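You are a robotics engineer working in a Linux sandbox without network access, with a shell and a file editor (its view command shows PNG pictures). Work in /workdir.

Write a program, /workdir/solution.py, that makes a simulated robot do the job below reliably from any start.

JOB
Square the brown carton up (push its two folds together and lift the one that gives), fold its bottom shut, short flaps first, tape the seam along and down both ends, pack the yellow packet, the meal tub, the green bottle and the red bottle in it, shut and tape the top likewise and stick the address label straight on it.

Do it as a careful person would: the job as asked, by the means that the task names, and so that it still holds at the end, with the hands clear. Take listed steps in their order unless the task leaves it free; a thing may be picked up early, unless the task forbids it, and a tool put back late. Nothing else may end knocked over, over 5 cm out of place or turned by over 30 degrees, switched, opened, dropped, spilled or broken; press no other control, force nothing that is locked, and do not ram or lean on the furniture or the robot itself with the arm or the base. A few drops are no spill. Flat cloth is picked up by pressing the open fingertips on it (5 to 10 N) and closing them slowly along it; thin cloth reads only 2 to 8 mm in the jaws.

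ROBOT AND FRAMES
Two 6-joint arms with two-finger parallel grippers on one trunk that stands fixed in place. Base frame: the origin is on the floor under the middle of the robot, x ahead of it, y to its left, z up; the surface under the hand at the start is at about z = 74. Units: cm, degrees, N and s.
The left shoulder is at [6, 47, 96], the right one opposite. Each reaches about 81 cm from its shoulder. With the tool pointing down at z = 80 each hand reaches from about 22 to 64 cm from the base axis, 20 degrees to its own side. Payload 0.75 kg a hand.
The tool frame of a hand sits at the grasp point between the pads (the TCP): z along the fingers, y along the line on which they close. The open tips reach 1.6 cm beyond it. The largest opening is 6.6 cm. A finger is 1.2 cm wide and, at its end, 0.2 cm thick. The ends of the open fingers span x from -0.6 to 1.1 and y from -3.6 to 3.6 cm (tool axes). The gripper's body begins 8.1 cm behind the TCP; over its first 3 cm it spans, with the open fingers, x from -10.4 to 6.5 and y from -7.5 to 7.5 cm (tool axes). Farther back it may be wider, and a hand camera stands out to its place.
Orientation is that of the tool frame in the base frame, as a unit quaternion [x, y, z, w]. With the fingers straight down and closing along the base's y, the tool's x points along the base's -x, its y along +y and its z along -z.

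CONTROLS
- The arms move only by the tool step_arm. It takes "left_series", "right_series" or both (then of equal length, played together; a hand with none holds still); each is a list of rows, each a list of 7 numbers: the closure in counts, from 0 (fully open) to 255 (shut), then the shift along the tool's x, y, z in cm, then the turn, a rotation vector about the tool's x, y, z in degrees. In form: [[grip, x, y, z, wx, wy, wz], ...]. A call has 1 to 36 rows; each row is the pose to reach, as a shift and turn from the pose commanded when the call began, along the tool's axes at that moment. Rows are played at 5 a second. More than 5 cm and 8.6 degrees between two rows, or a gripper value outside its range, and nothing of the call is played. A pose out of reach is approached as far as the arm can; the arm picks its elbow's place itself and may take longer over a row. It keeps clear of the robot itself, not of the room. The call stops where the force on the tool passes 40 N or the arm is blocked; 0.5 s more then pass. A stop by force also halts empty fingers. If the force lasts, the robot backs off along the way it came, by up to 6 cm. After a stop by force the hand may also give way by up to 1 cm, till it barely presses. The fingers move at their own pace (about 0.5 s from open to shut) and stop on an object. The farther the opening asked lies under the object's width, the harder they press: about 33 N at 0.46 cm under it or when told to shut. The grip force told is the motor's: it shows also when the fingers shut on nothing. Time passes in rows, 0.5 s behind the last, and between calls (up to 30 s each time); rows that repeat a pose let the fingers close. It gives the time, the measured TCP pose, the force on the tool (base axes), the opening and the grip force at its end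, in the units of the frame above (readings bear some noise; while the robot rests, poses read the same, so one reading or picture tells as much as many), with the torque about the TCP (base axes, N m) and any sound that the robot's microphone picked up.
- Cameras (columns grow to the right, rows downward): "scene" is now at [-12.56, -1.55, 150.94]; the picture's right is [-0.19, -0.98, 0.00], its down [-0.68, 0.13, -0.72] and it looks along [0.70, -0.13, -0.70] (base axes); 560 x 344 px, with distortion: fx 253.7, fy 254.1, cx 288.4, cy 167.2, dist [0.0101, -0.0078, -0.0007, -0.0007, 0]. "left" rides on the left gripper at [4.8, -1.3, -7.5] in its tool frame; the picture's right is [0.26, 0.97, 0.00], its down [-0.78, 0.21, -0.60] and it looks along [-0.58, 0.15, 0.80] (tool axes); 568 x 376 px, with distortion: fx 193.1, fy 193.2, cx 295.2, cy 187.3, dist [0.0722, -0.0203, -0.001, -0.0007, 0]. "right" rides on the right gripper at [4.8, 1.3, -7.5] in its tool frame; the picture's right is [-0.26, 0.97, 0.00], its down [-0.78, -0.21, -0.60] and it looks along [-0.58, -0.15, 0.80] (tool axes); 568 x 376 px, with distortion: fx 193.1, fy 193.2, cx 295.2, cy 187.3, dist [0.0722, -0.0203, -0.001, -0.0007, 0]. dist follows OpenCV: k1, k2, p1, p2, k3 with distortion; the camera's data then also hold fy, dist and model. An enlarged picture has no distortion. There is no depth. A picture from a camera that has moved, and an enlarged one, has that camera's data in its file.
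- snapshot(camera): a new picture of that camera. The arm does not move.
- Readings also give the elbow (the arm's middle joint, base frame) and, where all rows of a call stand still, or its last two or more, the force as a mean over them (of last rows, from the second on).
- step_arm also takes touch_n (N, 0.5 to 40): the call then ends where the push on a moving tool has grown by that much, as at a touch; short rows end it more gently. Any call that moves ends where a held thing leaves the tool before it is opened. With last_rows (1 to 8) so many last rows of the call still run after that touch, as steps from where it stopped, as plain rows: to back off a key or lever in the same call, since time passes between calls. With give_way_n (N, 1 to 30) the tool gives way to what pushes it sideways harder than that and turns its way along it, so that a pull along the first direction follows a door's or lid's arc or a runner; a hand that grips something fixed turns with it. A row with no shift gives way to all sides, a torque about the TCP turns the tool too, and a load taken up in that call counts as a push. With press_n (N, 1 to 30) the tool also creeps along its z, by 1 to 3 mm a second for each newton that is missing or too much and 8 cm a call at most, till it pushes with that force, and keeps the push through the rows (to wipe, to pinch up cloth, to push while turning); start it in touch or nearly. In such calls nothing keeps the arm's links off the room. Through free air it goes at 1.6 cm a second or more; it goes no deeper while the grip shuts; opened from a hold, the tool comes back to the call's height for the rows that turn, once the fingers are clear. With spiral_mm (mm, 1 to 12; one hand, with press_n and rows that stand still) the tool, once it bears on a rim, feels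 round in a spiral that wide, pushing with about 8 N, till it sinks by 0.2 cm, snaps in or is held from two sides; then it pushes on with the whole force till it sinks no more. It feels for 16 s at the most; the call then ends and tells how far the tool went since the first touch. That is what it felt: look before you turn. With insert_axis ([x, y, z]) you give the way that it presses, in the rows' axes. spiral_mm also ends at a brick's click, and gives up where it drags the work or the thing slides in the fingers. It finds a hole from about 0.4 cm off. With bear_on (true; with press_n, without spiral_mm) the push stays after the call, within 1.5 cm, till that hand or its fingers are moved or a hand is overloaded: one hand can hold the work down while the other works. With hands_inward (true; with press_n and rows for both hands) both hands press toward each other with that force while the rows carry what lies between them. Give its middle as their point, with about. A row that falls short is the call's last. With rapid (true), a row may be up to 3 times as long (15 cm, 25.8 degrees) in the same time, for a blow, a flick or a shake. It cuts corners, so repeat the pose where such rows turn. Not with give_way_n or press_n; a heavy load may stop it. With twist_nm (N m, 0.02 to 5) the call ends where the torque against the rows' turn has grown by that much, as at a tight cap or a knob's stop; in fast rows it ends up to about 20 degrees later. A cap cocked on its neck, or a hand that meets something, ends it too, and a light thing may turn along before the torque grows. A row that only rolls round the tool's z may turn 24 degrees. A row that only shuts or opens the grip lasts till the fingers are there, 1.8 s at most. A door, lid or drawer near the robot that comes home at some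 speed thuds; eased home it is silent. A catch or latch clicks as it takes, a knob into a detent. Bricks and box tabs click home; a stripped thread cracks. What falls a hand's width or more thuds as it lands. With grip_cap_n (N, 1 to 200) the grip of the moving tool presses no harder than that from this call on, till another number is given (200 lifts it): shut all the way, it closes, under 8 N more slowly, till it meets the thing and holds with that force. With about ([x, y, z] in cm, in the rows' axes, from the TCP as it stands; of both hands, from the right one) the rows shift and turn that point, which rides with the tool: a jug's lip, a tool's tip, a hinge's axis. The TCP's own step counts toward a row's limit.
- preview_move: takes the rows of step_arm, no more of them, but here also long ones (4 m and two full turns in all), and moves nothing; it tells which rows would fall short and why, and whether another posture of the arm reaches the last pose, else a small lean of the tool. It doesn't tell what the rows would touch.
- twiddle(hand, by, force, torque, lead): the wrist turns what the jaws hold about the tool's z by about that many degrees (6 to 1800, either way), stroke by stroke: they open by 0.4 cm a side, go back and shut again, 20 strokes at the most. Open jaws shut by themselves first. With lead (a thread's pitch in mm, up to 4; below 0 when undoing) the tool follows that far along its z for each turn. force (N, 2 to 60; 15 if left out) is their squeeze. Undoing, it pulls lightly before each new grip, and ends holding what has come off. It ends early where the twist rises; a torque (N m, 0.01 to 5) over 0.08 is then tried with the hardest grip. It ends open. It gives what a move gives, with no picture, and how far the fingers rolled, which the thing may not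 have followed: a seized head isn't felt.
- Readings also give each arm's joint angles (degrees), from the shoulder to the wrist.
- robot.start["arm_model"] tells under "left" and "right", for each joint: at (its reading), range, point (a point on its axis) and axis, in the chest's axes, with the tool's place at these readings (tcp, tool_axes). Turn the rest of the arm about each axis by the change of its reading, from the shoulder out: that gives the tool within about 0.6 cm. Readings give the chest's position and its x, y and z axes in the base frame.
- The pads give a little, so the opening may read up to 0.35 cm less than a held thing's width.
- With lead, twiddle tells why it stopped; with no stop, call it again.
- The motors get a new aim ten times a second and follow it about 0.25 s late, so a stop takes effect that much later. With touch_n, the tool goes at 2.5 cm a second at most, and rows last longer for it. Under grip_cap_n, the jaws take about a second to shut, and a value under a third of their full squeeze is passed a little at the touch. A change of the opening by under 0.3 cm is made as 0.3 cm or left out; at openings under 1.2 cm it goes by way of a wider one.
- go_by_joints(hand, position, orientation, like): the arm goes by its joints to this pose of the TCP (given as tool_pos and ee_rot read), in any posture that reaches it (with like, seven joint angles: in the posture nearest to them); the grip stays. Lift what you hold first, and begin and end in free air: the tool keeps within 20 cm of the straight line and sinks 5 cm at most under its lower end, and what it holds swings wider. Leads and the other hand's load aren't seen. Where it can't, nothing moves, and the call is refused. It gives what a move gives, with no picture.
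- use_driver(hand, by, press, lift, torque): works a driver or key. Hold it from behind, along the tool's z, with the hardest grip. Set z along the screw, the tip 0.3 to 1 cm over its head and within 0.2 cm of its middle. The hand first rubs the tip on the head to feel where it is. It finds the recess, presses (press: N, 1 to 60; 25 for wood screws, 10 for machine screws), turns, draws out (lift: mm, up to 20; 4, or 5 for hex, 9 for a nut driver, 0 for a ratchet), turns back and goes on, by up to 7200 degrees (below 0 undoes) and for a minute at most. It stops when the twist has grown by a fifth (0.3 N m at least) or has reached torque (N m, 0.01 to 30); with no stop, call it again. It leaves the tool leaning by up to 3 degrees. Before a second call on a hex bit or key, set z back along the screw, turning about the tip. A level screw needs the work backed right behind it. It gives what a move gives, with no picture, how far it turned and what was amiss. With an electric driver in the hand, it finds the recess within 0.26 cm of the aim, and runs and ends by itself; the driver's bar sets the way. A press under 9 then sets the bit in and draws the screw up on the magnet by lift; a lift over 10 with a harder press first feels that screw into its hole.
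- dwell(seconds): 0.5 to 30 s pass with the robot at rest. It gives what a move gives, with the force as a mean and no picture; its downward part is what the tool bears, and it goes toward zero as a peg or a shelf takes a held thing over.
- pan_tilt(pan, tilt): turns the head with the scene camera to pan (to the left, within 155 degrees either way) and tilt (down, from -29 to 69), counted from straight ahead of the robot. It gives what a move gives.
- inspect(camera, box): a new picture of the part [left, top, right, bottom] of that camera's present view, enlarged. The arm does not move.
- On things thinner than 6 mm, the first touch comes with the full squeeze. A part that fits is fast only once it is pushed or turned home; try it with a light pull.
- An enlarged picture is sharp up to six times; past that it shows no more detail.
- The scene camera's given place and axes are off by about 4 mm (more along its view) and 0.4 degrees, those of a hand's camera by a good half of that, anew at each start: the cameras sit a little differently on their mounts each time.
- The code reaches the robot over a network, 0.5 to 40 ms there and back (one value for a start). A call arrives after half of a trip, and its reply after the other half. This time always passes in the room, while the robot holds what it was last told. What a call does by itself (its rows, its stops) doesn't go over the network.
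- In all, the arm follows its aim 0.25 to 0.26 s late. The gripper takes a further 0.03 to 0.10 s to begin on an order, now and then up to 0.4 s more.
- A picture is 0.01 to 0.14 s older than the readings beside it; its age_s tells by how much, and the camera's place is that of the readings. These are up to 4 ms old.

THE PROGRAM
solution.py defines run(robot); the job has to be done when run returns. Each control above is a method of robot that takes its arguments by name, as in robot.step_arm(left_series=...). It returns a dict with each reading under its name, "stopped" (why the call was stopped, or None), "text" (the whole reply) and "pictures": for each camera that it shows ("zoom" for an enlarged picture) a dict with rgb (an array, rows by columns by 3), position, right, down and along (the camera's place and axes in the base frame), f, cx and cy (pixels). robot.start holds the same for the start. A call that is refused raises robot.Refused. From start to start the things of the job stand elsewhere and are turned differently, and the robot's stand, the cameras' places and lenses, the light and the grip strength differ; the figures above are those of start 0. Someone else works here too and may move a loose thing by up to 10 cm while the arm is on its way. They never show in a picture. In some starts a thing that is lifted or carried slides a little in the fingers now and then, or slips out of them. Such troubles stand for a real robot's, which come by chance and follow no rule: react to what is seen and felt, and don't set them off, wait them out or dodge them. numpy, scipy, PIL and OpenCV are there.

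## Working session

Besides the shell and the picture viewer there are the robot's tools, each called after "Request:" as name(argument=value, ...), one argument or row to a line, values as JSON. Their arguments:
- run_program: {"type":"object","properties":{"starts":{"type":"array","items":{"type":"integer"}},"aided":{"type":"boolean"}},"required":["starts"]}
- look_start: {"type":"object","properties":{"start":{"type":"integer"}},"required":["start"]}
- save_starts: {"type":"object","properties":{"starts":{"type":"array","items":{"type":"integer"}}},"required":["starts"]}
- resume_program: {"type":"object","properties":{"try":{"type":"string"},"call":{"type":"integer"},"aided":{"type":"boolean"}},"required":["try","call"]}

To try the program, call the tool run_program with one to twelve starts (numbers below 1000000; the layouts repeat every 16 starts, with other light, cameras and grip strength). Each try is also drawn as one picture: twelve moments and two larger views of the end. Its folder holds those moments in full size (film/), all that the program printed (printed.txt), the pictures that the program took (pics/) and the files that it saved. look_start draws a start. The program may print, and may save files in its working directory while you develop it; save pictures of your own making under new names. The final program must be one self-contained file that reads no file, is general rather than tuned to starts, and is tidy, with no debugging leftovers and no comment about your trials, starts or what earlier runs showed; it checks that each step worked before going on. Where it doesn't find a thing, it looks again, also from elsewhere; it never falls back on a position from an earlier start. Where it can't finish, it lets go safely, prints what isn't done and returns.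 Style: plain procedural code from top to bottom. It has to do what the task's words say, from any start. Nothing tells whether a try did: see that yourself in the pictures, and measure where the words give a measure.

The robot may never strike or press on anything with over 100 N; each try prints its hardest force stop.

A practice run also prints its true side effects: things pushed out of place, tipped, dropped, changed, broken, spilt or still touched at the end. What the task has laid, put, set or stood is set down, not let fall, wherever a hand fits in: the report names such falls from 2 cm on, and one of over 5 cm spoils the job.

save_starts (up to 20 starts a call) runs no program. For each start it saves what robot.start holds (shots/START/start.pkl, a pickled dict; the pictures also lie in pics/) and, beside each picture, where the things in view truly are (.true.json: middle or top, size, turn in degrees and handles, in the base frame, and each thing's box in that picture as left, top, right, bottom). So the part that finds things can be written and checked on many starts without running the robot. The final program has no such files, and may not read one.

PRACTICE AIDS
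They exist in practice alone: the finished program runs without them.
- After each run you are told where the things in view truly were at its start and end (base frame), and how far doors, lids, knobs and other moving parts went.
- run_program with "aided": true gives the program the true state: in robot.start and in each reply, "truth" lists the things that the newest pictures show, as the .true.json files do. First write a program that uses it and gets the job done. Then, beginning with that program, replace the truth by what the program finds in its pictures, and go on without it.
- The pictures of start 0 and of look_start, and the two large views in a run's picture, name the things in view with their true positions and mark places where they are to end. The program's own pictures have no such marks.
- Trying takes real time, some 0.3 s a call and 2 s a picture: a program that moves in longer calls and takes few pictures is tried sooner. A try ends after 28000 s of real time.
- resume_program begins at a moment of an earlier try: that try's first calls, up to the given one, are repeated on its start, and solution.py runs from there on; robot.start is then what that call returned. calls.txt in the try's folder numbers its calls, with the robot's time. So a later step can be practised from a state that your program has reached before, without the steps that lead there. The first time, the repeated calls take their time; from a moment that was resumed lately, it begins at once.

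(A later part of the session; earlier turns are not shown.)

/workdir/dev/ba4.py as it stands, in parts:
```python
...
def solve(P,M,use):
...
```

```bash
mkdir -p /workdir/sol; cd /workdir; cat > sol/a_base.py <<'E'
"""Erects the carton, tapes its bottom, packs it, tapes its top and labels it.

A pose is (position, rotation matrix) of a TCP, in cm, in the base frame as
corrected by calibrate(). Angles are in degrees, forces in N.
"""
import itertools

import cv2
import numpy as np
from scipy.spatial import cKDTree
from scipy.spatial.transform import Rotation

X, Y, Z = np.eye(3)
TABLE = 74.0
HANDS = ('left', 'right')
SHOULDER = {'left': np.array([6., 47, 96]), 'right': np.array([6., -47, 96])}
MIRROR = {'left': np.array([-1, 1, 1, -1, 1, -1]), 'right': np.ones(6)}
UPPER_ARM, FOREARM, HAND, ELBOW_OFFSET = 30.58, 30.0, 19.97, 11.24
JOINT_MIN = np.array([-174, -103, 3, -174, 0, -174])
JOINT_MAX = np.array([174, 69.5, 177, 174, 125, 174])
COMPLIANCE = np.array([.55, .22, .25, .73, 1.55, 5.5]) / 100    # degrees per N cm
FRICTION_LAG = np.array([.2, .5, .45, .1, .1, .25])
REST = np.array([-15, -20, 115, 0, 85, 0])
OPEN = 6.6

ROBOT = []      # the robot, while run() runs
STATE = {}      # newest readings, both arms' commands and what is known of the work


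def require(condition, what):
    """Gives the job up unless the condition holds."""
    if not condition:
        raise RuntimeError(what)


# ---------------------------------------------------------------- geometry

def norm(v):
    return np.linalg.norm(v, axis=-1)


def unit(v):
    v = np.asarray(v, float)
    return v / norm(v)[..., None]


def turn(vector):
    return cv2.Rodrigues(np.radians(np.asarray(vector, float)))[0]


def turn_vector(matrix):
    return Rotation.from_matrix(matrix).as_rotvec(degrees=True)


def wrap(angle, period=360):
    return (angle + period / 2) % period - period / 2


def frame(z, x=None, y=None):
    """Tool axes with the fingers along z and the x or y axis as near as can be to the given one."""
    z = unit(z)
    x = np.cross(y, z) if x is None else np.asarray(x, float)
    x = unit(x - z * (x @ z))
    return np.c_[x, np.cross(z, x), z]


def lean(to_x, to_y, x=None, y=None):
    """Tool axes pointing down, the wrist leaning by these angles towards x and y."""
    return frame([-np.tan(np.radians(to_x)), -np.tan(np.radians(to_y)), -1], x, y)


def tip_at(point, axes):
    return np.asarray(point, float) - axes @ [.25, 0, 1.6], axes


def shifted(pose, shift):
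    return pose[0] + shift, pose[1]


def backed(pose, distance):
    return shifted(pose, -distance * pose[1][:, 2])


def swung(pose, pivot, vector):
    rotation = turn(vector)
    return pivot + rotation @ (pose[0] - pivot), rotation @ pose[1]


def placed(points, pose):
    return pose[0] + np.asarray(points, float) @ pose[1].T


def arm_chain(hand, q):
    """The six joint axes, a point on each, and the tool pose."""
    waist = turn(q[0] * Z)
    fore = waist @ turn((q[1] + q[2]) * Y)
    rolled = fore @ turn(q[3] * Z)
    tool = rolled @ turn(q[4] * Y) @ turn(q[5] * Z)
    shoulder = SHOULDER[hand]
    elbow = shoulder + UPPER_ARM * waist @ turn((q[1] + ELBOW_OFFSET) * Y)[:, 2]
    wrist = elbow + FOREARM * fore[:, 2]
    axes = np.array([Z, waist[:, 1], waist[:, 1], fore[:, 2], rolled[:, 1], tool[:, 2]])
    points = np.array([shoulder, shoulder, elbow, wrist, wrist, wrist])
    return axes, points, (wrist + HAND * tool[:, 2], tool)


def pose_of(hand, q):
    return arm_chain(hand, q)[2]


def joints_of(hand, pose):
    """Joint angles for a pose; the arm is stretched towards a pose that is too far."""
    wrist = pose[0] - HAND * pose[1][:, 2] - SHOULDER[hand]
    span = min(norm(wrist), UPPER_ARM + FOREARM - .15)
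    slope = np.degrees(np.arctan2(norm(wrist[:2]), wrist[2]))
    spare = (UPPER_ARM ** 2 - FOREARM ** 2) / span
    upper = slope - np.degrees(np.arccos((span + spare) / (2 * UPPER_ARM))) - ELBOW_OFFSET
    fore = slope + np.degrees(np.arccos((span - spare) / (2 * FOREARM)))
    waist = np.degrees(np.arctan2(wrist[1], wrist[0]))
    m = (turn(waist * Z) @ turn(fore * Y)).T @ pose[1]
    bend = [np.arctan2(m[1, 2], m[0, 2]), np.arccos(np.clip(m[2, 2], -1, 1)), np.arctan2(m[2, 1], -m[2, 0])]
    return np.r_[waist, upper, fore - upper, np.degrees(bend)]


def reach_margin(hand, pose):
    """Degrees left to the nearest joint limit, to a straight elbow or to a straight wrist."""
    q = joints_of(hand, pose)
    return min((q - JOINT_MIN).min(), (JOINT_MAX - q).min(), q[2] - 30, q[4] - 15)


# ---------------------------------------------------------------- motion

def call(name, **arguments):
    reply = getattr(ROBOT[0], name)(**arguments)
    if 'left_tool_pos' in reply:
        STATE['read'] = {key: value for key, value in reply.items() if key != 'pictures'}
    STATE['heard'] += str(reply.get('heard') or '')
    return reply


def read_pose(hand):
    read = STATE['read']
    return np.array(read[hand + '_tool_pos']), Rotation.from_quat(read[hand + '_ee_rot']).as_matrix()


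def corrected(hand, q, error):
    """True tool pose for motor angles q, given the joints' zero errors and the shoulder's shift."""
    return shifted(pose_of(hand, q + error[:6]), error[6:9])


def where(hand):
    return corrected(hand, joints_of(hand, read_pose(hand)), STATE[hand]['error'])


def gap(hand):
    return STATE['read'][hand + '_finger_gap']


def goal(hand):
    return STATE[hand]['goal']


def push(hand, force=(0, 0, 0), lever=(0, 0, 0)):
    """From the next move on the soft arm exerts this force, at the lever's end from the TCP."""
    STATE[hand]['wrench'] = np.r_[force, np.cross(lever, force)]


def motor_angles(hand, pose):
    """What to command so that the tool, under its load, truly gets to the pose."""
    arm = STATE[hand]
    q = joints_of(hand, shifted(pose, arm['trim'] - arm['error'][6:9]))
    axes, points, _ = arm_chain(hand, q)
    torque = np.cross(axes, pose[0] - points) @ arm['wrench'][:3] + axes @ arm['wrench'][3:]
    q = q - arm['error'][:6] + COMPLIANCE * torque
    arm['lead'] = np.clip(arm['lead'] + q - arm['motors'], -FRICTION_LAG, FRICTION_LAG)
    arm['motors'] = q
    return np.clip(q + arm['lead'], JOINT_MIN, JOINT_MAX)


def rows_between(hand, a, b):
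    (p, r), (s, t) = pose_of(hand, a), pose_of(hand, b)
    return max(norm(s - p) / 4.4, norm(turn_vector(r.T @ t)) / 7.6, abs(b - a)[:6].max() / 14)


def split_rows(a, b):
    """Rows of motor angles from a to b, each short enough for the robot."""
    if max(rows_between(hand, a[hand], b[hand]) for hand in a) <= 1.1:
        return [b]
    middle = {hand: (a[hand] + b[hand]) / 2 for hand in a}
    return split_rows(a, middle) + split_rows(middle, b)


def play(paths):
    """Plays equally long lists of (position, axes, opening); tells whether they ran to their end."""
    moving = list(paths)
    count = len(paths[moving[0]])
    paths = {hand: paths.get(hand, [goal(hand) + (STATE[hand]['gap'],)] * count) for hand in HANDS}
    rows = [{hand: np.r_[STATE[hand]['sent'], STATE[hand]['gap']] for hand in HANDS}]
    for k in range(count):
        row = {hand: np.r_[motor_angles(hand, path[k]), path[k][2]] for hand, path in paths.items()}
        rows += split_rows(rows[-1], row)
    rows = rows[1:]
    while rows:
        part, series = rows[:36], {}
        for hand in HANDS:
            origin, axes = pose_of(hand, STATE[hand]['sent'])
            series[hand + '_series'] = []
            for row in part:
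                p, r = pose_of(hand, row[hand])
                closure = float(np.clip((OPEN - row[hand][6]) / OPEN * 255, 0, 255))
                series[hand + '_series'].append([closure, *(axes.T @ (p - origin)).tolist(),
                                                 *turn_vector(axes.T @ r).tolist()])
        stopped = call('step_arm', **series)['stopped']
        done = len(part)
        if stopped and 'row ' in stopped:
            done = min(done, int(stopped.split('row ')[1].split()[0].strip(':,')))
        for hand in HANDS:
            STATE[hand]['gap'] = part[done - 1][hand][6]
            STATE[hand]['sent'] = joints_of(hand, read_pose(hand)) if stopped else part[-1][hand][:6]
        if stopped and 'left the tool' not in stopped:
            for hand in moving:
                STATE[hand].update(goal=where(hand), trim=np.zeros(3))
            return False
        rows = rows[done:] or (rows[-1:] if stopped and len(rows) > 1 else [])
    for hand in moving:
        STATE[hand]['goal'] = paths[hand][-1][:2]
    return True


def between(hand, a, b, shares):
    """Poses on the line from a to b; wide turns go the way that the wrist's joints allow."""
    qa, qb = joints_of(hand, a), joints_of(hand, b)
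    vector = turn_vector(a[1].T @ b[1])
    wide = norm(vector) > 30 and abs(qb - qa)[3:].max() > 45
    return [(a[0] + (b[0] - a[0]) * t,
             pose_of(hand, qa + (qb - qa) * t)[1] if wide and t < 1 else a[1] @ turn(vector * t),
             a[2] + (b[2] - a[2]) * t) for t in shares]


def move(step=4., swing=7., wait=0, **ways):
    """Moves one or both hands through poses (each may carry an opening), step cm and swing degrees a row."""
    ways = {hand: way if isinstance(way, list) else [way] for hand, way in ways.items()}
    paths = {hand: [goal(hand) + (STATE[hand]['gap'],)] for hand in ways}
    for k in range(max(map(len, ways.values()))):
        legs, count = {}, 1
        for hand, way in ways.items():
            start = paths[hand][-1]
            legs[hand] = start, (way[min(k, len(way) - 1)] + start[2:])[:3]
            rough = between(hand, *legs[hand], np.linspace(0, 1, 5))
            angle = sum(norm(turn_vector(a[1].T @ b[1])) for a, b in zip(rough, rough[1:]))
            count = max(count, int(np.ceil(max(norm(rough[-1][0] - start[0]) / step, angle / swing))))
        for hand in ways:
            paths[hand] += between(hand, *legs[hand], np.arange(1, count + 1) / count)
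    return play({hand: path[1:] + path[-1:] * wait for hand, path in paths.items()})


def grip(**gaps):
    return move(wait=3, **{hand: goal(hand) + (opening,) for hand, opening in gaps.items()})


def correct(hand, axes=(1, 1, 1), limit=1.5, point=(0, 0, 0)):
    """Trims the coming moves by what a point of the tool now lags behind its goal."""
    lag = (placed(point, goal(hand)) - placed(point, where(hand))) * axes
    STATE[hand]['trim'] = np.clip(STATE[hand]['trim'] + .8 * lag, -limit, limit)
    return norm(lag)


def settle(hand):
    if correct(hand) > .25:
        move(**{hand: goal(hand)})


def relax(*hands):
    for hand in hands:
        STATE[hand]['trim'] = np.zeros(3)
        push(hand)


def rest(*hands):
    """Takes hands that are clear of the work out of the head camera's view."""
    relax(*hands)
    move(**{hand: pose_of(hand, REST * MIRROR[hand]) + (OPEN,) for hand in hands})


def begin(robot):
    ROBOT[:] = [robot]
    STATE.clear()
    STATE.update(read=robot.start, heard='', scene_error=np.zeros(6))
    for hand in HANDS:
        q = joints_of(hand, read_pose(hand))
        STATE[hand] = dict(goal=read_pose(hand), gap=OPEN, sent=q, motors=q, lead=np.zeros(6),
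                           error=np.zeros(15))
        relax(hand)


E
cat > sol/b_cal.py <<'E'
# ---------------------------------------------------------------- cameras and calibration

SURVEY = {
    'left': [[18, -12, 123, 41, 43, -128], [23, 3, 108, 63, 68, -97], [17, 21, 115, 89, 95, -16],
             [15, 38, 95, 81, 104, -20], [32, 42, 51, 56, 65, 117], [60, 45, 46, -7, 74, 55],
             [64, 37, 63, -24, 92, 10], [66, 37, 71, -76, 70, -52], [69, 26, 91, -71, 49, -124]],
    'right': [[49, 39, 48, 17, 88, 72], [64, 47, 49, -32, 82, 100], [67, 40, 61, -29, 88, 49],
              [66, 44, 57, -60, 106, -72], [66, 32, 89, -81, 80, -102], [27, 20, 65, 16, 91, -95],
              [20, 5, 111, 35, 51, -93], [16, -6, 124, 81, 52, 3], [26, 7, 114, 88, 39, 78]]}
# Usual sizes of the errors: per arm its joint zeros, shoulder and camera mount; then the head camera.
ERROR_SIZES = np.array(([1.2, .5, .5, 3, 3, 3] + [.7] * 3 + [.15] * 6) * 2 + [.5] * 3 + [.35] * 3)


def camera_pose(view, error):
    if view['hand']:
        position, axes = corrected(view['hand'], view['joints'], error)
        return position + axes @ (view['mount'][0] + error[9:12]), axes @ turn(error[12:]) @ view['mount'][1]
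    return view['mount'][0] + error[:3], turn(error[3:]) @ view['mount'][1]


def make_view(picture, hand=None):
    """A picture with its lens and its camera's corrected pose."""
    mount = np.array(picture['position']), np.c_[picture['right'], picture['down'], picture['along']]
    lens = np.array([[picture['f'], 0, picture['cx'] - .5],
                     [0, picture.get('fy', picture['f']), picture['cy'] - .5], [0, 0, 1]])
    view = dict(rgb=np.asarray(picture['rgb'], np.uint8), hand=hand, mount=mount, lens=lens,
                dist=np.array(picture.get('dist', np.zeros(5)), float))
    if hand:
        tool = read_pose(hand)
        view.update(joints=joints_of(hand, tool), mount=(tool[1].T @ (mount[0] - tool[0]), tool[1].T @ mount[1]))
    view['pose'] = camera_pose(view, STATE[hand]['error'] if hand else STATE['scene_error'])
    return view


def snapshot(camera):
    view = make_view(call('snapshot', camera=camera)['pictures'][camera], camera if camera in HANDS else None)
    if camera == 'scene':
        STATE['head'] = dict(view, rgb=None, size=view['rgb'].shape[1::-1], pose=view['mount'])
    return view


def zoom(point, half_width):
    """Enlarged head picture of what lies within half_width cm of the point."""
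    head = STATE['head']
    size = np.array(head['size'])
    depth = (np.asarray(point) - head['pose'][0]) @ head['pose'][1][:, 2]
    half = min(half_width * head['lens'][0, 0] / depth / size[0], .5) * size
    middle = np.clip(project(head, point), half, size - half)
    box = [int(v) for v in np.r_[middle - half, middle + half]]
    return make_view(call('inspect', camera='scene', box=box)['pictures']['zoom'])


def project(view, points):
    d = (np.asarray(points, float) - view['pose'][0]) @ view['pose'][1]
    xy = d[..., :2] / np.maximum(d[..., 2:], .5)
    r2 = np.minimum((xy * xy).sum(-1, keepdims=True), 3.5)
    xy = xy * (1 + view['dist'][0] * r2 + view['dist'][1] * r2 * r2)
    skew = view['dist'][[3, 2]]
    xy = xy + 2 * xy * (xy @ skew)[..., None] + r2 * skew
    return xy * np.diag(view['lens'])[:2] + view['lens'][:2, 2]


def sight_lines(view, pixels):
    """Unit directions through pixels, in the camera's own axes."""
    xy = cv2.undistortPoints(np.array(pixels, float).reshape(-1, 1, 2), view['lens'], view['dist'])[:, 0]
    return unit(np.c_[xy, np.ones(len(xy))])


def common_features(views):
    """Spots that two views share: both views' numbers and both sight lines."""
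    found = []
    for view in views:
        grey = 255 * (cv2.cvtColor(view['rgb'], cv2.COLOR_RGB2GRAY) / 255) ** .6
        spots, looks = cv2.SIFT_create(1200, contrastThreshold=.015).detectAndCompute(grey.astype(np.uint8), None)
        pixels = np.array([spot.pt for spot in spots]) - .25
        found.append((pixels, sight_lines(view, pixels), np.sqrt(looks / looks.sum(1, keepdims=True))))
    pairs = []
    for i, j in itertools.combinations(range(len(views)), 2):
        if not (views[i]['hand'] or views[j]['hand']):
            continue
        unlike = 1 - found[i][2] @ found[j][2].T
        best, own = unlike.argmin(1), np.arange(len(unlike))
        first, second = np.partition(unlike, 1, axis=1)[:, :2].T
        on_fingers = norm(found[i][0] - found[j][0][best]) < 4
        k = own[(first < .64 * second) & (unlike.argmin(0)[best] == own) & ~on_fingers]
        pairs.append((np.full(len(k), i), np.full(len(k), j), found[i][1][k], found[j][1][best[k]]))
    return [np.concatenate(column) for column in zip(*pairs)]


def feature_lines(views, features, errors):
    """For each shared spot the first camera's place, the way to the second, and both sight lines."""
    parts = {'left': errors[:15], 'right': errors[15:30], None: errors[30:]}
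    places, axes = map(np.array, zip(*[camera_pose(view, parts[view['hand']]) for view in views]))
    i, j, a, b = features
    return places[i], places[j] - places[i], np.einsum('nij,nj->ni', axes[i], a), np.einsum('nij,nj->ni', axes[j], b)


def feature_misses(views, features, errors):
    """By how many pixels the two sight lines of each spot miss each other."""
    _, way, a, b = feature_lines(views, features, errors)
    across_a, across_b = np.cross(way, a), np.cross(way, b)
    return 193 * (across_a * b).sum(1) / np.sqrt((across_a ** 2 + across_b ** 2).sum(1))


def solve_errors(views):
    """The errors of arms and cameras that make the sight lines meet, and the flat carton lie on the table."""
    features = common_features(views)
    errors = np.zeros(len(ERROR_SIZES))
    for scale in (20, 14, 10, 7, 5, 4, 3, 2.5, 2, 1.6, 1.3, 1, 1):
        misses = feature_misses(views, features, errors)
        slopes = np.stack([feature_misses(views, features, errors + 1e-3 * e) - misses
                           for e in np.eye(len(errors))], 1) / 1e-3
        change = np.zeros(len(errors))
        for _ in range(8):
            weights = (scale + (misses + slopes @ change) ** 2 / scale) ** -2
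            change = -np.linalg.solve(slopes.T * weights @ slopes + np.diag(ERROR_SIZES ** -2),
                                      slopes.T @ (weights * misses) + errors / ERROR_SIZES ** 2)
        errors += change
    place, way, a, b = feature_lines(views, features, errors)
    normal = np.cross(a, b)
    spots = place + a * ((np.cross(way, b) * normal).sum(1) / (norm(normal) ** 2 + 1e-9))[:, None]
    good = (abs(feature_misses(views, features, errors)) < 1) & (norm(normal) > .2)
    heights = spots[good & (abs(spots - [48, -15, TABLE + 1]) < [16, 22, 2.5]).all(1), 2]
    require(len(heights) > 20, 'the cameras could not be calibrated')
    commonest = heights[(abs(heights - heights[:, None]) < .2).sum(1).argmax()]
    errors[[8, 23, 32]] += TABLE + 1.12 - np.median(heights[abs(heights - commonest) < .4])
    return errors


def calibrate():
    """Looks at the table from many postures to learn where hands and cameras truly are."""
    call('pan_tilt', pan=-15, tilt=48)
    rest(*HANDS)
    views = [snapshot('scene'), zoom([48, -13, 75], 27), zoom([76, -10, 82], 30), zoom([50, 18, 77], 27)]
    for hand in HANDS:
        for q in SURVEY[hand]:
            move(wait=2, **{hand: pose_of(hand, q * MIRROR[hand])})
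            views.append(snapshot(hand))
        rest(hand)
    errors = solve_errors(views)
    STATE['left']['error'], STATE['right']['error'], STATE['scene_error'] = np.split(errors, [15, 30])


E
cat > dev/shim.py <<'E'
# ---- debug shim
import pickle, time, builtins, traceback
np.set_printoptions(precision=2,suppress=True,linewidth=200)
def print(*a): builtins.print(*a,file=open('out.txt','a'))
DBG={'n':0,'truth':{},'log':[],'states':{},'tag':None}
_call=call
def call(name,**kw):
    DBG['states'][DBG['n']]=pickle.dumps((dict(STATE,read={k:v for k,v in STATE['read'].items() if k!='pictures'}),DBG['truth']))
    r=_call(name,**kw); DBG['n']+=1; n=DBG['n']
    DBG['truth'].update({e['name']:dict(e,n=n) for e in r.get('truth') or []})
    fr=[f'{f.name}:{f.lineno}' for f in traceback.extract_stack()[:-1] if f.name not in('play','move','run','main','<module>','wrapper') and 'solution' in f.filename]
    DBG['log'].append((n,name,kw,{k:v for k,v in r.items() if k!='pictures'},fr))
    if r.get('stopped') and 'left the tool' not in r['stopped']: print('STOP',n,fr,r['stopped'][11:90])
    if 'out of reach' in r.get('text',''): print('SHORT',n,fr,r['text'].split('out of reach')[1].split('\n')[0][35:])
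    if r.get('heard') and r['heard']!='rip': print('HEARD',n,r['heard'])
    return r
_make_view=make_view
def make_view(p,hand=None):
    v=_make_view(p,hand); n=DBG['n']; v['n']=n
    cv2.imwrite(f'v{n:03d}.png',v['rgb'][...,::-1]); pickle.dump(dict(v,rgb=None,truth=DBG['truth']),open(f'v{n:03d}.pk','wb')); return v
_play=play
def play(paths):
    for h,path in paths.items():
        m,k=min((reach_margin(h,p),k) for k,p in enumerate(path))
        if m<0: print('REACH',h,DBG['n']+1,joints_of(h,path[k]).round(),round(float(norm(path[k][0]-HAND*path[k][1][:,2]-SHOULDER[h])),1))
    return _play(paths)
def mark(name): print('MARK',name,DBG['n'],STATE['read']['t'])
def sh(tag='',hands=HANDS):
    print(tag,DBG['n'],*[f"{h[0]} {where(h)[0].round(1)} e{(where(h)[0]-goal(h)[0]).round(1)} F{lagforce(h).round()} g{gap(h)}" for h in hands])
def lagforce(h):
    q=joints_of(h,read_pose(h)); ax,pt,P=arm_chain(h,q); J=np.cross(ax,P[0]-pt); w=COMPLIANCE/FRICTION_LAG
    return np.linalg.lstsq(J*w[:,None],(STATE[h]['sent']-q)/FRICTION_LAG,rcond=None)[0]
def tr(tag=''):
    o=[]
    for k,e in DBG['truth'].items():
        if e['n']<DBG['n']: continue
        k=k.replace('brown carton ','')
        if 'now' in e: o.append(''.join(w[0] for w in k.split()[:2])+'=%d'%e['now'])
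        elif k=='brown carton': o.append(f"ton {e['centre']} y{e['yaw']:.0f} t{e['tilt']}")
    print(tag,DBG['n'],' '.join(sorted(o)))
_run=globals().get('run')
def run(robot):
    t=time.time()
    try:
        if RESUME:
            ROBOT[:]=[robot]; DBG['n']=RESUME[0]; s,DBG['truth']=pickle.loads(RESUME[1]); STATE.update(s)
        elif 'main' in globals(): begin(robot)
        main() if 'main' in globals() else _run(robot)
    except Exception: print(traceback.format_exc()[-700:])
    finally:
        DBG['states'][DBG['n']]=pickle.dumps((STATE,DBG['truth'])); pickle.dump(DBG['states'],open('states.pkl','wb')); pickle.dump(DBG['log'],open('log.pkl','wb')); print('END',DBG['n'],'real',round(time.time()-t))
E
cat > mk2.py <<'E'
# mk2.py [exp.py ...] [RUN:CALL | RUN_startN:CALL] | final : builds solution.py from sol/*.py
import sys,glob,pickle
src=''.join(open(f).read() for f in sorted(glob.glob('/workdir/sol/*.py')))
if 'final' not in sys.argv:
    st=None
    for a in sys.argv[1:]:
        if ':' in a:
            r,n=a.split(':'); st=(int(n),pickle.load(open(glob.glob(f'/workdir/runs/{r if "_" in r else r+"*"}/states.pkl')[0],'rb'))[int(n)])
    src+=open('/workdir/dev/shim.py').read()+''.join(open(a).read() for a in sys.argv[1:] if a.endswith('.py'))+'RESUME=%r\n'%(st,)
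open('/workdir/solution.py','w').write(src)
E
cat > dev/x1.py <<'E'
def main():
    calibrate(); print(STATE['left']['error']); print(STATE['right']['error']); print(STATE['scene_error']); mark('cal')
    zoom([48,-45,76],24)
E
python3 mk2.py dev/x1.py; python3 -c "exec(open('solution.py').read()); q=REST*MIRROR['left']; print(pose_of('left',q), joints_of('left',pose_of('left',q)))"
```

```text
(no output)
```

Request:
run_program(
  starts=[0,2,5,9,13,14],
  aided=true,
)

```text
start 0: the program ran to its end; ended at 82 s after 45 calls; force stops 0; side effects: none; picture: runs/050_start0/film.png
truly, at the start (base frame, cm): yellow packet middle [48.5, 30.7, 75.7], turned -106.0 degrees; brown carton inside top [42.3, -5.0, 81.8], turned -105.0 degrees; meal tub middle [40.2, 18.0, 76.2], turned 96.0 degrees; green bottle middle [47.9, 21.9, 78.2], turned -126.0 degrees; red bottle middle [52.5, 12.1, 78.2], turned -118.0 degrees; address label middle [62.0, 21.0, 81.5], turned -93.0 degrees; brown carton back bottom flap middle [34.1, -18.2, 75.1], turned to 0.0 degrees (shut 90.0, open 0.0); brown carton front bottom flap middle [38.1, -3.8, 74.2], turned to 0.0 degrees (shut 90.0, open 0.0); brown carton back wall middle [42.9, -20.7, 75.1], turned to 178.0 degrees (shut 90.0, open 0.0); brown carton left bottom flap middle [39.4, -0.5, 74.8], turned to 0.0 degrees (shut 90.0, open 0.0); brown carton left wall middle [47.8, -2.8, 74.8], turned to 2.0 degrees (shut 90.0, open 0.0); brown carton back top flap middle [51.7, -23.1, 75.1], turned to 0.0 degrees (shut 90.0, open 0.0); brown carton front top flap middle [55.7, -8.6, 74.2], turned to 0.0 degrees (shut 90.0, open 0.0); brown carton left top flap middle [56.2, -5.1, 74.8], turned to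 0.0 degrees (shut 90.0, open 0.0); label feeder middle [64.5, 20.8, 77.7], turned -93.0 degrees
truly, at the end (base frame, cm): yellow packet middle [48.5, 30.7, 75.7], turned -106.0 degrees; brown carton inside top [42.3, -5.0, 81.8], turned -105.0 degrees; meal tub middle [40.2, 18.0, 76.2], turned 96.0 degrees; green bottle middle [47.9, 21.9, 78.2], turned -126.0 degrees; red bottle middle [52.5, 12.1, 78.2], turned -118.0 degrees; address label middle [62.0, 21.0, 81.5], turned -93.0 degrees; red tape gun middle [51.1, -46.4, 76.9], turned -10.0 degrees; brown carton right wall middle [42.0, -24.1, 74.4], turned to 2.0 degrees (shut 90.0, open 0.0); brown carton right bottom flap middle [33.5, -21.7, 74.4], turned to -0.0 degrees (shut 90.0, open 0.0); brown carton right top flap middle [50.4, -26.4, 74.4], turned to -0.0 degrees (shut 90.0, open 0.0)
truly, parts that move: brown carton back bottom flap turns from 90 (shut) to 0 (open) degrees: 0 at the start, 0 to 0 on the way, 0 at the end; brown carton front bottom flap turns from 90 (shut) to 0 (open) degrees: 0 at the start, 0 to 0 on the way, 0 at the end; brown carton back wall turns from 90 (shut) to 0 (open) degrees: 178 at the start, 178 to 178 on the way, 178 at the end; brown carton left bottom flap turns from 90 (shut) to 0 (open) degrees: 0 at the start, 0 to 0 on the way, 0 at the end; brown carton left wall turns from 90 (shut) to 0 (open) degrees: 2 at the start, 2 to 2 on the way, 2 at the end; brown carton back top flap turns from 90 (shut) to 0 (open) degrees: 0 at the start, 0 to 0 on the way, 0 at the end; brown carton front top flap turns from 90 (shut) to 0 (open) degrees: 0 at the start, 0 to 0 on the way, 0 at the end; brown carton left top flap turns from 90 (shut) to 0 (open) degrees: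 0 at the start, 0 to 0 on the way, 0 at the end

start 2: the program ran to its end; ended at 84 s after 45 calls; force stops 0; side effects: none; picture: runs/050_start2/film.png
truly, at the start (base frame, cm): brown carton middle [44.0, -4.8, 74.2], turned -109.0 degrees; yellow packet middle [46.3, 28.6, 75.7], turned 92.0 degrees; brown carton inside top [39.5, -3.3, 81.8], turned -109.0 degrees; meal tub middle [31.9, 29.1, 76.2], turned 69.0 degrees; green bottle middle [36.5, 14.7, 78.2], turned 112.0 degrees; red bottle middle [27.8, 19.0, 78.2], turned -103.0 degrees; address label middle [58.8, 17.8, 81.5], turned -101.0 degrees; brown carton back bottom flap middle [30.4, -16.0, 75.1], turned to 0.0 degrees (shut 90.0, open 0.0); brown carton front bottom flap middle [35.3, -1.8, 74.2], turned to 0.0 degrees (shut 90.0, open 0.0); brown carton left bottom flap middle [36.8, 1.4, 74.8], turned to 0.0 degrees (shut 90.0, open 0.0); brown carton back wall middle [39.1, -19.0, 75.1], turned to 178.0 degrees (shut 90.0, open 0.0); brown carton left wall middle [45.1, -1.5, 74.8], turned to 2.0 degrees (shut 90.0, open 0.0); brown carton back top flap middle [47.7, -22.0, 75.1], turned to 0.0 degrees (shut 90.0, open 0.0); brown carton front top flap middle [52.6, -7.8, 74.2], turned to 0.0 degrees (shut 90.0, open 0.0); brown carton left top flap middle [53.4, -4.3, 74.8], turned to 0.0 degrees (shut 90.0, open 0.0); label feeder middle [61.4, 17.3, 77.7], turned -101.0 degrees
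truly, at the end (base frame, cm): yellow packet middle [46.3, 28.6, 75.7], turned 92.0 degrees; brown carton inside top [39.5, -3.3, 81.8], turned -109.0 degrees; meal tub middle [31.9, 29.1, 76.2], turned 69.0 degrees; green bottle middle [36.5, 14.7, 78.2], turned 112.0 degrees; red bottle middle [27.8, 19.0, 78.2], turned -103.0 degrees; address label middle [58.8, 17.8, 81.5], turned -101.0 degrees; red tape gun middle [48.2, -42.8, 76.9], turned 6.0 degrees; brown carton right wall middle [37.9, -22.3, 74.4], turned to 2.0 degrees (shut 90.0, open 0.0); brown carton right top flap middle [46.2, -25.2, 74.4], turned to -0.0 degrees (shut 90.0, open 0.0)
truly, parts that move: brown carton back bottom flap turns from 90 (shut) to 0 (open) degrees: 0 at the start, 0 to 0 on the way, 0 at the end; brown carton front bottom flap turns from 90 (shut) to 0 (open) degrees: 0 at the start, 0 to 0 on the way, 0 at the end; brown carton left bottom flap turns from 90 (shut) to 0 (open) degrees: 0 at the start, 0 to 0 on the way, 0 at the end; brown carton back wall turns from 90 (shut) to 0 (open) degrees: 178 at the start, 178 to 178 on the way, 178 at the end; brown carton left wall turns from 90 (shut) to 0 (open) degrees: 2 at the start, 2 to 2 on the way, 2 at the end; brown carton back top flap turns from 90 (shut) to 0 (open) degrees: 0 at the start, 0 to 0 on the way, 0 at the end; brown carton front top flap turns from 90 (shut) to 0 (open) degrees: 0 at the start, 0 to 0 on the way, 0 at the end; brown carton left top flap turns from 90 (shut) to 0 (open) degrees: 0 at the start, 0 to 0 on the way, 0 at the end

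start 5: the program ran to its end; ended at 82 s after 45 calls; force stops 0; side effects: none; picture: runs/050_start5/film.png
truly, at the start (base frame, cm): brown carton middle [42.6, -6.2, 74.2], turned -77.0 degrees; yellow packet middle [58.0, 30.8, 75.7], turned 32.0 degrees; brown carton inside top [38.0, -7.3, 81.8], turned -77.0 degrees; meal tub middle [48.8, 13.2, 76.2], turned -98.0 degrees; green bottle middle [39.6, 10.8, 78.2], turned 96.0 degrees; red bottle middle [49.8, 25.2, 78.2], turned -92.0 degrees; address label middle [63.4, 17.5, 81.5], turned -102.0 degrees; brown carton left bottom flap middle [33.3, -4.7, 74.8], turned to 0.0 degrees (shut 90.0, open 0.0); brown carton front bottom flap middle [33.7, -8.2, 74.2], turned to 0.0 degrees (shut 90.0, open 0.0); brown carton left wall middle [41.9, -2.8, 74.8], turned to 2.0 degrees (shut 90.0, open 0.0); brown carton back bottom flap middle [37.0, -22.9, 75.1], turned to 0.0 degrees (shut 90.0, open 0.0); brown carton back wall middle [45.9, -20.8, 75.1], turned to 178.0 degrees (shut 90.0, open 0.0); brown carton left top flap middle [50.4, -0.9, 74.8], turned to 0.0 degrees (shut 90.0, open 0.0); brown carton front top flap middle [51.5, -4.2, 74.2], turned to 0.0 degrees (shut 90.0, open 0.0); brown carton back top flap middle [54.9, -18.8, 75.1], turned to 0.0 degrees (shut 90.0, open 0.0); label feeder middle [65.9, 16.9, 77.7], turned -102.0 degrees
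truly, at the end (base frame, cm): yellow packet middle [58.0, 30.8, 75.7], turned 32.0 degrees; brown carton inside top [38.0, -7.3, 81.8], turned -77.0 degrees; meal tub middle [48.8, 13.2, 76.2], turned -98.0 degrees; green bottle middle [39.6, 10.8, 78.2], turned 96.0 degrees; red bottle middle [49.8, 25.2, 78.2], turned -92.0 degrees; address label middle [63.4, 17.5, 81.5], turned -102.0 degrees; red tape gun middle [53.8, -46.1, 76.9], turned -4.0 degrees; brown carton right bottom flap middle [38.2, -26.2, 74.4], turned to -0.0 degrees (shut 90.0, open 0.0); brown carton back bottom flap middle [37.0, -22.9, 75.1], turned to 0.0 degrees (shut 90.0, open 0.0); brown carton right wall middle [46.7, -24.3, 74.4], turned to 2.0 degrees (shut 90.0, open 0.0)
truly, parts that move: brown carton left bottom flap turns from 90 (shut) to 0 (open) degrees: 0 at the start, 0 to 0 on the way, 0 at the end; brown carton front bottom flap turns from 90 (shut) to 0 (open) degrees: 0 at the start, 0 to 0 on the way, 0 at the end; brown carton left wall turns from 90 (shut) to 0 (open) degrees: 2 at the start, 2 to 2 on the way, 2 at the end; brown carton back bottom flap turns from 90 (shut) to 0 (open) degrees: 0 at the start, 0 to 0 on the way, 0 at the end; brown carton back wall turns from 90 (shut) to 0 (open) degrees: 178 at the start, 178 to 178 on the way, 178 at the end; brown carton left top flap turns from 90 (shut) to 0 (open) degrees: 0 at the start, 0 to 0 on the way, 0 at the end; brown carton front top flap turns from 90 (shut) to 0 (open) degrees: 0 at the start, 0 to 0 on the way, 0 at the end; brown carton back top flap turns from 90 (shut) to 0 (open) degrees: 0 at the start, 0 to 0 on the way, 0 at the end

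start 9: the program ran to its end; ended at 84 s after 45 calls; force stops 0; side effects: none; picture: runs/050_start9/film.png
truly, at the start (base frame, cm): brown carton middle [42.6, -6.6, 74.2], turned -91.0 degrees; yellow packet middle [49.4, 27.8, 75.7], turned 153.0 degrees; brown carton inside top [37.8, -6.5, 81.8], turned -91.0 degrees; meal tub middle [37.8, 10.5, 76.2], turned 93.0 degrees; green bottle middle [32.1, 19.9, 78.2], turned -101.0 degrees; red bottle middle [33.6, 29.4, 78.2], turned -154.0 degrees; address label middle [46.9, 15.3, 81.5], turned -85.0 degrees; brown carton left bottom flap middle [33.9, -2.9, 74.8], turned to 0.0 degrees (shut 90.0, open 0.0); brown carton front bottom flap middle [33.4, -6.4, 74.2], turned to 0.0 degrees (shut 90.0, open 0.0); brown carton left wall middle [42.6, -3.1, 74.8], turned to 2.0 degrees (shut 90.0, open 0.0); brown carton back bottom flap middle [33.0, -21.4, 75.1], turned to 0.0 degrees (shut 90.0, open 0.0); brown carton back wall middle [42.2, -21.6, 75.1], turned to 178.0 degrees (shut 90.0, open 0.0); brown carton left top flap middle [51.4, -3.3, 74.8], turned to 0.0 degrees (shut 90.0, open 0.0); brown carton front top flap middle [51.7, -6.8, 74.2], turned to 0.0 degrees (shut 90.0, open 0.0); brown carton back top flap middle [51.3, -21.8, 75.1], turned to 0.0 degrees (shut 90.0, open 0.0); label feeder middle [49.5, 15.5, 77.7], turned -85.0 degrees
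truly, at the end (base frame, cm): yellow packet middle [49.4, 27.8, 75.7], turned 153.0 degrees; brown carton inside top [37.8, -6.5, 81.8], turned -91.0 degrees; meal tub middle [37.8, 10.5, 76.2], turned 93.0 degrees; green bottle middle [32.1, 19.9, 78.2], turned -101.0 degrees; red bottle middle [33.6, 29.4, 78.2], turned -154.0 degrees; address label middle [46.9, 15.3, 81.5], turned -85.0 degrees; red tape gun middle [53.8, -42.1, 76.9], turned 35.0 degrees; brown carton right bottom flap middle [33.4, -24.9, 74.4], turned to -0.0 degrees (shut 90.0, open 0.0); brown carton right wall middle [42.1, -25.1, 74.4], turned to 2.0 degrees (shut 90.0, open 0.0); brown carton back bottom flap middle [33.0, -21.4, 75.1], turned to 0.0 degrees (shut 90.0, open 0.0); brown carton back wall middle [42.2, -21.6, 75.1], turned to 178.0 degrees (shut 90.0, open 0.0)
truly, parts that move: brown carton left bottom flap turns from 90 (shut) to 0 (open) degrees: 0 at the start, 0 to 0 on the way, 0 at the end; brown carton front bottom flap turns from 90 (shut) to 0 (open) degrees: 0 at the start, 0 to 0 on the way, 0 at the end; brown carton left wall turns from 90 (shut) to 0 (open) degrees: 2 at the start, 2 to 2 on the way, 2 at the end; brown carton back bottom flap turns from 90 (shut) to 0 (open) degrees: 0 at the start, 0 to 0 on the way, 0 at the end; brown carton back wall turns from 90 (shut) to 0 (open) degrees: 178 at the start, 178 to 178 on the way, 178 at the end; brown carton left top flap turns from 90 (shut) to 0 (open) degrees: 0 at the start, 0 to 0 on the way, 0 at the end; brown carton front top flap turns from 90 (shut) to 0 (open) degrees: 0 at the start, 0 to 0 on the way, 0 at the end; brown carton back top flap turns from 90 (shut) to 0 (open) degrees: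 0 at the start, 0 to 0 on the way, 0 at the end

start 13: the program ran to its end; ended at 83 s after 45 calls; force stops 0; side effects: none; picture: runs/050_start13/film.png
truly, at the start (base frame, cm): brown carton middle [42.6, -5.6, 74.2], turned -82.0 degrees; yellow packet middle [64.5, 26.9, 75.7], turned 161.0 degrees; brown carton inside top [38.0, -6.3, 81.8], turned -82.0 degrees; meal tub middle [37.5, 11.3, 76.2], turned 160.0 degrees; green bottle middle [39.0, 22.1, 78.2], turned 0.0 degrees; red bottle middle [39.4, 29.5, 78.2], turned -41.0 degrees; address label middle [51.6, 14.9, 81.5], turned -91.0 degrees; brown carton left bottom flap middle [33.5, -3.4, 74.8], turned to 0.0 degrees (shut 90.0, open 0.0); brown carton front bottom flap middle [33.6, -6.9, 74.2], turned to 0.0 degrees (shut 90.0, open 0.0); brown carton left wall middle [42.1, -2.1, 74.8], turned to 2.0 degrees (shut 90.0, open 0.0); brown carton back bottom flap middle [35.8, -21.8, 75.1], turned to 0.0 degrees (shut 90.0, open 0.0); brown carton back wall middle [44.8, -20.4, 75.1], turned to 178.0 degrees (shut 90.0, open 0.0); brown carton left top flap middle [50.8, -0.9, 74.8], turned to 0.0 degrees (shut 90.0, open 0.0); brown carton front top flap middle [51.7, -4.3, 74.2], turned to 0.0 degrees (shut 90.0, open 0.0); brown carton back top flap middle [53.8, -19.1, 75.1], turned to 0.0 degrees (shut 90.0, open 0.0); label feeder middle [54.2, 14.8, 77.7], turned -91.0 degrees
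truly, at the end (base frame, cm): yellow packet middle [64.5, 26.9, 75.7], turned 161.0 degrees; brown carton inside top [38.0, -6.3, 81.8], turned -82.0 degrees; meal tub middle [37.5, 11.3, 76.2], turned 160.0 degrees; green bottle middle [39.0, 22.1, 78.2], turned 0.0 degrees; red bottle middle [39.4, 29.5, 78.2], turned -41.0 degrees; address label middle [51.6, 14.9, 81.5], turned -91.0 degrees; red tape gun middle [49.5, -39.8, 76.9], turned 19.0 degrees; brown carton right bottom flap middle [36.7, -25.2, 74.4], turned to -0.0 degrees (shut 90.0, open 0.0); brown carton back bottom flap middle [35.8, -21.8, 75.1], turned to 0.0 degrees (shut 90.0, open 0.0); brown carton right wall middle [45.3, -23.9, 74.4], turned to 2.0 degrees (shut 90.0, open 0.0)
truly, parts that move: brown carton left bottom flap turns from 90 (shut) to 0 (open) degrees: 0 at the start, 0 to 0 on the way, 0 at the end; brown carton front bottom flap turns from 90 (shut) to 0 (open) degrees: 0 at the start, 0 to 0 on the way, 0 at the end; brown carton left wall turns from 90 (shut) to 0 (open) degrees: 2 at the start, 2 to 2 on the way, 2 at the end; brown carton back bottom flap turns from 90 (shut) to 0 (open) degrees: 0 at the start, 0 to 0 on the way, 0 at the end; brown carton back wall turns from 90 (shut) to 0 (open) degrees: 178 at the start, 178 to 178 on the way, 178 at the end; brown carton left top flap turns from 90 (shut) to 0 (open) degrees: 0 at the start, 0 to 0 on the way, 0 at the end; brown carton front top flap turns from 90 (shut) to 0 (open) degrees: 0 at the start, 0 to 0 on the way, 0 at the end; brown carton back top flap turns from 90 (shut) to 0 (open) degrees: 0 at the start, 0 to 0 on the way, 0 at the end

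start 14: the program ran to its end; ended at 82 s after 45 calls; force stops 0; side effects: none; picture: runs/050_start14/film.png
truly, at the start (base frame, cm): brown carton middle [50.0, -4.0, 74.2], turned -90.0 degrees; yellow packet middle [51.1, 12.9, 75.7], turned -40.0 degrees; brown carton inside top [45.3, -4.0, 81.8], turned -90.0 degrees; meal tub middle [34.1, 16.1, 76.2], turned -94.0 degrees; green bottle middle [50.1, 21.9, 78.2], turned 104.0 degrees; red bottle middle [42.2, 32.7, 78.2], turned -29.0 degrees; address label middle [61.0, 17.0, 81.5], turned -90.0 degrees; brown carton back bottom flap middle [40.9, -19.0, 75.1], turned to 0.0 degrees (shut 90.0, open 0.0); brown carton front bottom flap middle [40.9, -4.0, 74.2], turned to 0.0 degrees (shut 90.0, open 0.0); brown carton left bottom flap middle [41.3, -0.5, 74.8], turned to 0.0 degrees (shut 90.0, open 0.0); brown carton back wall middle [50.0, -19.0, 75.1], turned to 178.0 degrees (shut 90.0, open 0.0); brown carton left wall middle [50.0, -0.5, 74.8], turned to 2.0 degrees (shut 90.0, open 0.0); brown carton back top flap middle [59.1, -19.0, 75.1], turned to 0.0 degrees (shut 90.0, open 0.0); brown carton front top flap middle [59.1, -4.0, 74.2], turned to 0.0 degrees (shut 90.0, open 0.0); brown carton left top flap middle [58.7, -0.5, 74.8], turned to 0.0 degrees (shut 90.0, open 0.0); label feeder middle [63.6, 17.0, 77.7], turned -90.0 degrees
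truly, at the end (base frame, cm): yellow packet middle [51.1, 12.9, 75.7], turned -40.0 degrees; brown carton inside top [45.3, -4.0, 81.8], turned -90.0 degrees; meal tub middle [34.1, 16.1, 76.2], turned -94.0 degrees; green bottle middle [50.1, 21.9, 78.2], turned 104.0 degrees; red bottle middle [42.2, 32.7, 78.2], turned -29.0 degrees; address label middle [61.0, 17.0, 81.5], turned -90.0 degrees; red tape gun middle [51.4, -42.1, 76.9], turned 10.0 degrees; brown carton right bottom flap middle [41.3, -22.5, 74.4], turned to -0.0 degrees (shut 90.0, open 0.0)
truly, parts that move: brown carton back bottom flap turns from 90 (shut) to 0 (open) degrees: 0 at the start, 0 to 0 on the way, 0 at the end; brown carton front bottom flap turns from 90 (shut) to 0 (open) degrees: 0 at the start, 0 to 0 on the way, 0 at the end; brown carton left bottom flap turns from 90 (shut) to 0 (open) degrees: 0 at the start, 0 to 0 on the way, 0 at the end; brown carton back wall turns from 90 (shut) to 0 (open) degrees: 178 at the start, 178 to 178 on the way, 178 at the end; brown carton left wall turns from 90 (shut) to 0 (open) degrees: 2 at the start, 2 to 2 on the way, 2 at the end; brown carton back top flap turns from 90 (shut) to 0 (open) degrees: 0 at the start, 0 to 0 on the way, 0 at the end; brown carton front top flap turns from 90 (shut) to 0 (open) degrees: 0 at the start, 0 to 0 on the way, 0 at the end; brown carton left top flap turns from 90 (shut) to 0 (open) degrees: 0 at the start, 0 to 0 on the way, 0 at the end
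```

```bash
cd /workdir; tail -n 20 runs/050_*/out.txt
```

```text
==> runs/050_start0/out.txt <==
[ 1.88 -0.16 -0.11 -5.72  0.21 -1.5  -0.12  0.38  0.01  0.13 -0.11 -0.01  0.03  0.07  0.  ]
[-1.08 -0.35  0.21  3.73 -1.36 -2.48 -0.64 -0.42 -0.15  0.02  0.05  0.36  0.   -0.   -0.01]
[ 0.39  0.02  0.01  0.07 -0.06  0.04]
MARK cal 44 78.5
END 45 real 132

==> runs/050_start13/out.txt <==
[ 0.98 -0.04 -0.08 -3.56  1.28  1.31  0.57  0.1   0.16 -0.35  0.01  0.05 -0.04  0.18  0.01]
[ 0.43 -0.12  0.34 -1.94 -0.58  1.22 -0.28  0.15 -0.12  0.02  0.11  0.05  0.05  0.12 -0.01]
[-0.15 -0.12  0.33  0.27 -0.11  0.04]
MARK cal 44 80.2
END 45 real 139

==> runs/050_start14/out.txt <==
[-1.97  0.37 -0.35  5.43  1.92  2.73  0.49 -0.11 -0.06  0.1  -0.08  0.02 -0.1   0.06  0.01]
[ 0.07 -0.04  0.28 -0.78  2.77 -1.38  0.83  0.34 -0.09  0.12  0.13  0.07 -0.02 -0.05 -0.01]
[-0.67 -0.12  0.09 -0.35 -0.27  0.09]
MARK cal 44 78.8
END 45 real 132

==> runs/050_start2/out.txt <==
[ 0.41  0.3  -0.31 -1.94 -1.81 -0.4  -0.12  0.25  0.04  0.27 -0.15 -0.07 -0.05  0.23  0.  ]
[ 0.3   0.11 -0.37 -1.91  0.19  1.07 -0.06  0.41 -0.45 -0.02  0.02 -0.09 -0.09  0.01 -0.  ]
[ 0.09 -0.34 -0.13 -0.23  0.24 -0.13]
MARK cal 44 79.8
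END 45 real 140

==> runs/050_start5/out.txt <==
[-1.82  0.75 -0.3   6.91  3.73 -5.05  0.71 -0.26  0.01 -0.06  0.1   0.23  0.06  0.09 -0.02]
[ 0.14 -0.14  0.39 -0.8   0.17 -0.5  -0.18  0.12 -0.04 -0.23  0.13  0.01  0.05  0.09 -0.02]
[-0.27  0.07  0.02 -0.4   0.05  0.34]
MARK cal 44 78.6
END 45 real 138

==> runs/050_start9/out.txt <==
[ 0.46  0.25 -0.19 -2.42  2.98  1.69  0.41  0.37  0.25 -0.02  0.08  0.1  -0.04 -0.13 -0.  ]
[ 0.12 -0.34  0.2  -1.21  2.34  3.48 -0.01  0.02 -0.41 -0.24 -0.19  0.02  0.14 -0.22  0.02]
[-0.21 -0.2  -0.26  0.17  0.27  0.01]
MARK cal 44 80.5
END 45 real 142
```

```bash
cd /workdir
cat > dev/o2.py <<'E'
import glob,pickle,sys,time
exec(''.join(open(f).read() for f in sorted(glob.glob('/workdir/sol/*.py'))))
np.set_printoptions(precision=2,suppress=True,linewidth=200)
def ld(f): return pickle.load(open(f,'rb'))
def rd(r): return sorted(glob.glob(f'/workdir/runs/{r}' if '_' in r else f'/workdir/runs/{r}_*'))
def state(d,n=None):
    s=ld(d+'/states.pkl'); a,t=pickle.loads(s[max(s) if n is None else n]); STATE.clear(); STATE.update(a); return t
def view(d,n):
    v=ld(f'{d}/v{n:03d}.pk'); v['rgb']=cv2.imread(f'{d}/v{n:03d}.png')[...,::-1].copy()
    v['pose']=camera_pose(v,STATE[v['hand']]['error'] if v['hand'] else STATE['scene_error']); return v
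def draw(v,parts,col=(255,255,0),im=None):
    im=v['rgb'][...,::-1].copy() if im is None else im
    for p in parts: cv2.polylines(im,[cv2.convexHull((project(v,p)*16).round().astype('i4'))],True,col,1,cv2.LINE_AA,4)
    return im
def mos(ims,cols,k=1):
    ims=[cv2.resize(i if i.ndim==3 else cv2.cvtColor(i,cv2.COLOR_GRAY2BGR),(int(560*k),int(344*k)),interpolation=cv2.INTER_AREA) for i in ims]; ims+=[ims[0]*0]*(-len(ims)%cols)
    cv2.imwrite('/workdir/pics/m.png',np.vstack([np.hstack(ims[i:i+cols]) for i in range(0,len(ims),cols)]))
E
cd dev; python3 - <<'E'
from o2 import *
ims=[];E=[]
for d in rd('050'):
    T=state(d); V=[view(d,n) for n in(4,6,45)]
    def col(v,P,r=3): u=project(v,P).round().astype(int); return np.median(v['rgb'][u[1]-r:u[1]+r+1,u[0]-r:u[0]+r+1].reshape(-1,3),0).astype(int)
    c=lambda k:np.array(T[k]['centre']); g=T['red tape gun']; G=turn(g['yaw']*Z)
    print(d[-2:],'card',col(V[0],c('brown carton back wall')),'tab',col(V[0],[35,-35,74]),'pk',col(V[1],c('yellow packet')+1.7*Z),'tub',col(V[1],c('meal tub')+2.2*Z),'gb',col(V[1],c('green bottle')+[-1.6,0,1.6],1),'rb',col(V[1],c('red bottle')+[-1.6,0,1.6],1),'cap',col(V[1],c('red bottle')+4*Z,1),'lab',col(V[1],c('address label'),8),'hub',col(V[2],c('red tape gun')+G@[3.7,.9,2.4]),'tape',col(V[2],c('red tape gun')+G@[3.7,5.5,2.4],1))
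    if d[-2:] in('t5','t9'): ims+=[v['rgb'][...,::-1] for v in V[1:]]
    for n in range(8,44,2):
        state(d,n); h='left' if n<26 else 'right'; E.append(np.r_[read_pose(h)[0]-goal(h)[0],turn_vector(read_pose(h)[1]@goal(h)[1].T)])
print(np.mean(E,0),np.std(E,0),np.abs(E).max(0)); mos(ims,2)
E
```

```text
t0 card [138 103  59] tab [66 85 59] pk [185 143  31] tub [ 34  62 115] gb [50 91 55] rb [121  41  34] cap [181 170 140] lab [192 183 157] hub [147  31  20] tape [143  79  16]
13 card [128  95  54] tab [62 78 55] pk [148 107  20] tub [ 33  59 112] gb [51 90 54] rb [148  48  42] cap [194 186 167] lab [207 199 183] hub [142  29  18] tape [139  79  16]
14 card [170 126  76] tab [ 83 105  77] pk [215 178  45] tub [ 44  77 144] gb [ 64 108  70] rb [169  54  45] cap [221 213 202] lab [229 221 209] hub [185  44  29] tape [181 105  24]
t2 card [145 102  57] tab [73 87 60] pk [196 142  31] tub [-9223372036854775808 -9223372036854775808 -9223372036854775808] gb [18 46 22] rb [-9223372036854775808 -9223372036854775808 -9223372036854775808] cap [-9223372036854775808 -9223372036854775808 -9223372036854775808] lab [212 195 166] hub [159  33  21] tape [155  81  18]
t5 card [124  93  53] tab [56 74 51] pk [136  99  17] tub [ 31  57 106] gb [52 91 54] rb [144  51  41] cap [156 146 115] lab [177 169 140] hub [128  28  17] tape [127  71  13]
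t9 card [130 100  59] tab [61 81 59] pk [177 140  32] tub [ 33  63 120] gb [47 91 56] rb [-9223372036854775808 -9223372036854775808 -9223372036854775808] cap [190 192 178] lab [210 213 204] hub [140  31  21] tape [137  79  18]
[-0.    0.01 -0.36  0.28  0.24 -0.  ] [0.12 0.13 0.36 0.53 0.23 0.21] [0.38 0.43 1.83 2.08 1.03 0.59]
numpy/_core/fromnumeric.py:3860: RuntimeWarning: Mean of empty slice.
  return _methods._mean(a, axis=axis, dtype=dtype,
numpy/_core/_methods.py:136: RuntimeWarning: invalid value encountered in divide
  ret = um.true_divide(
<stdin>:5: RuntimeWarning: invalid value encountered in cast
```

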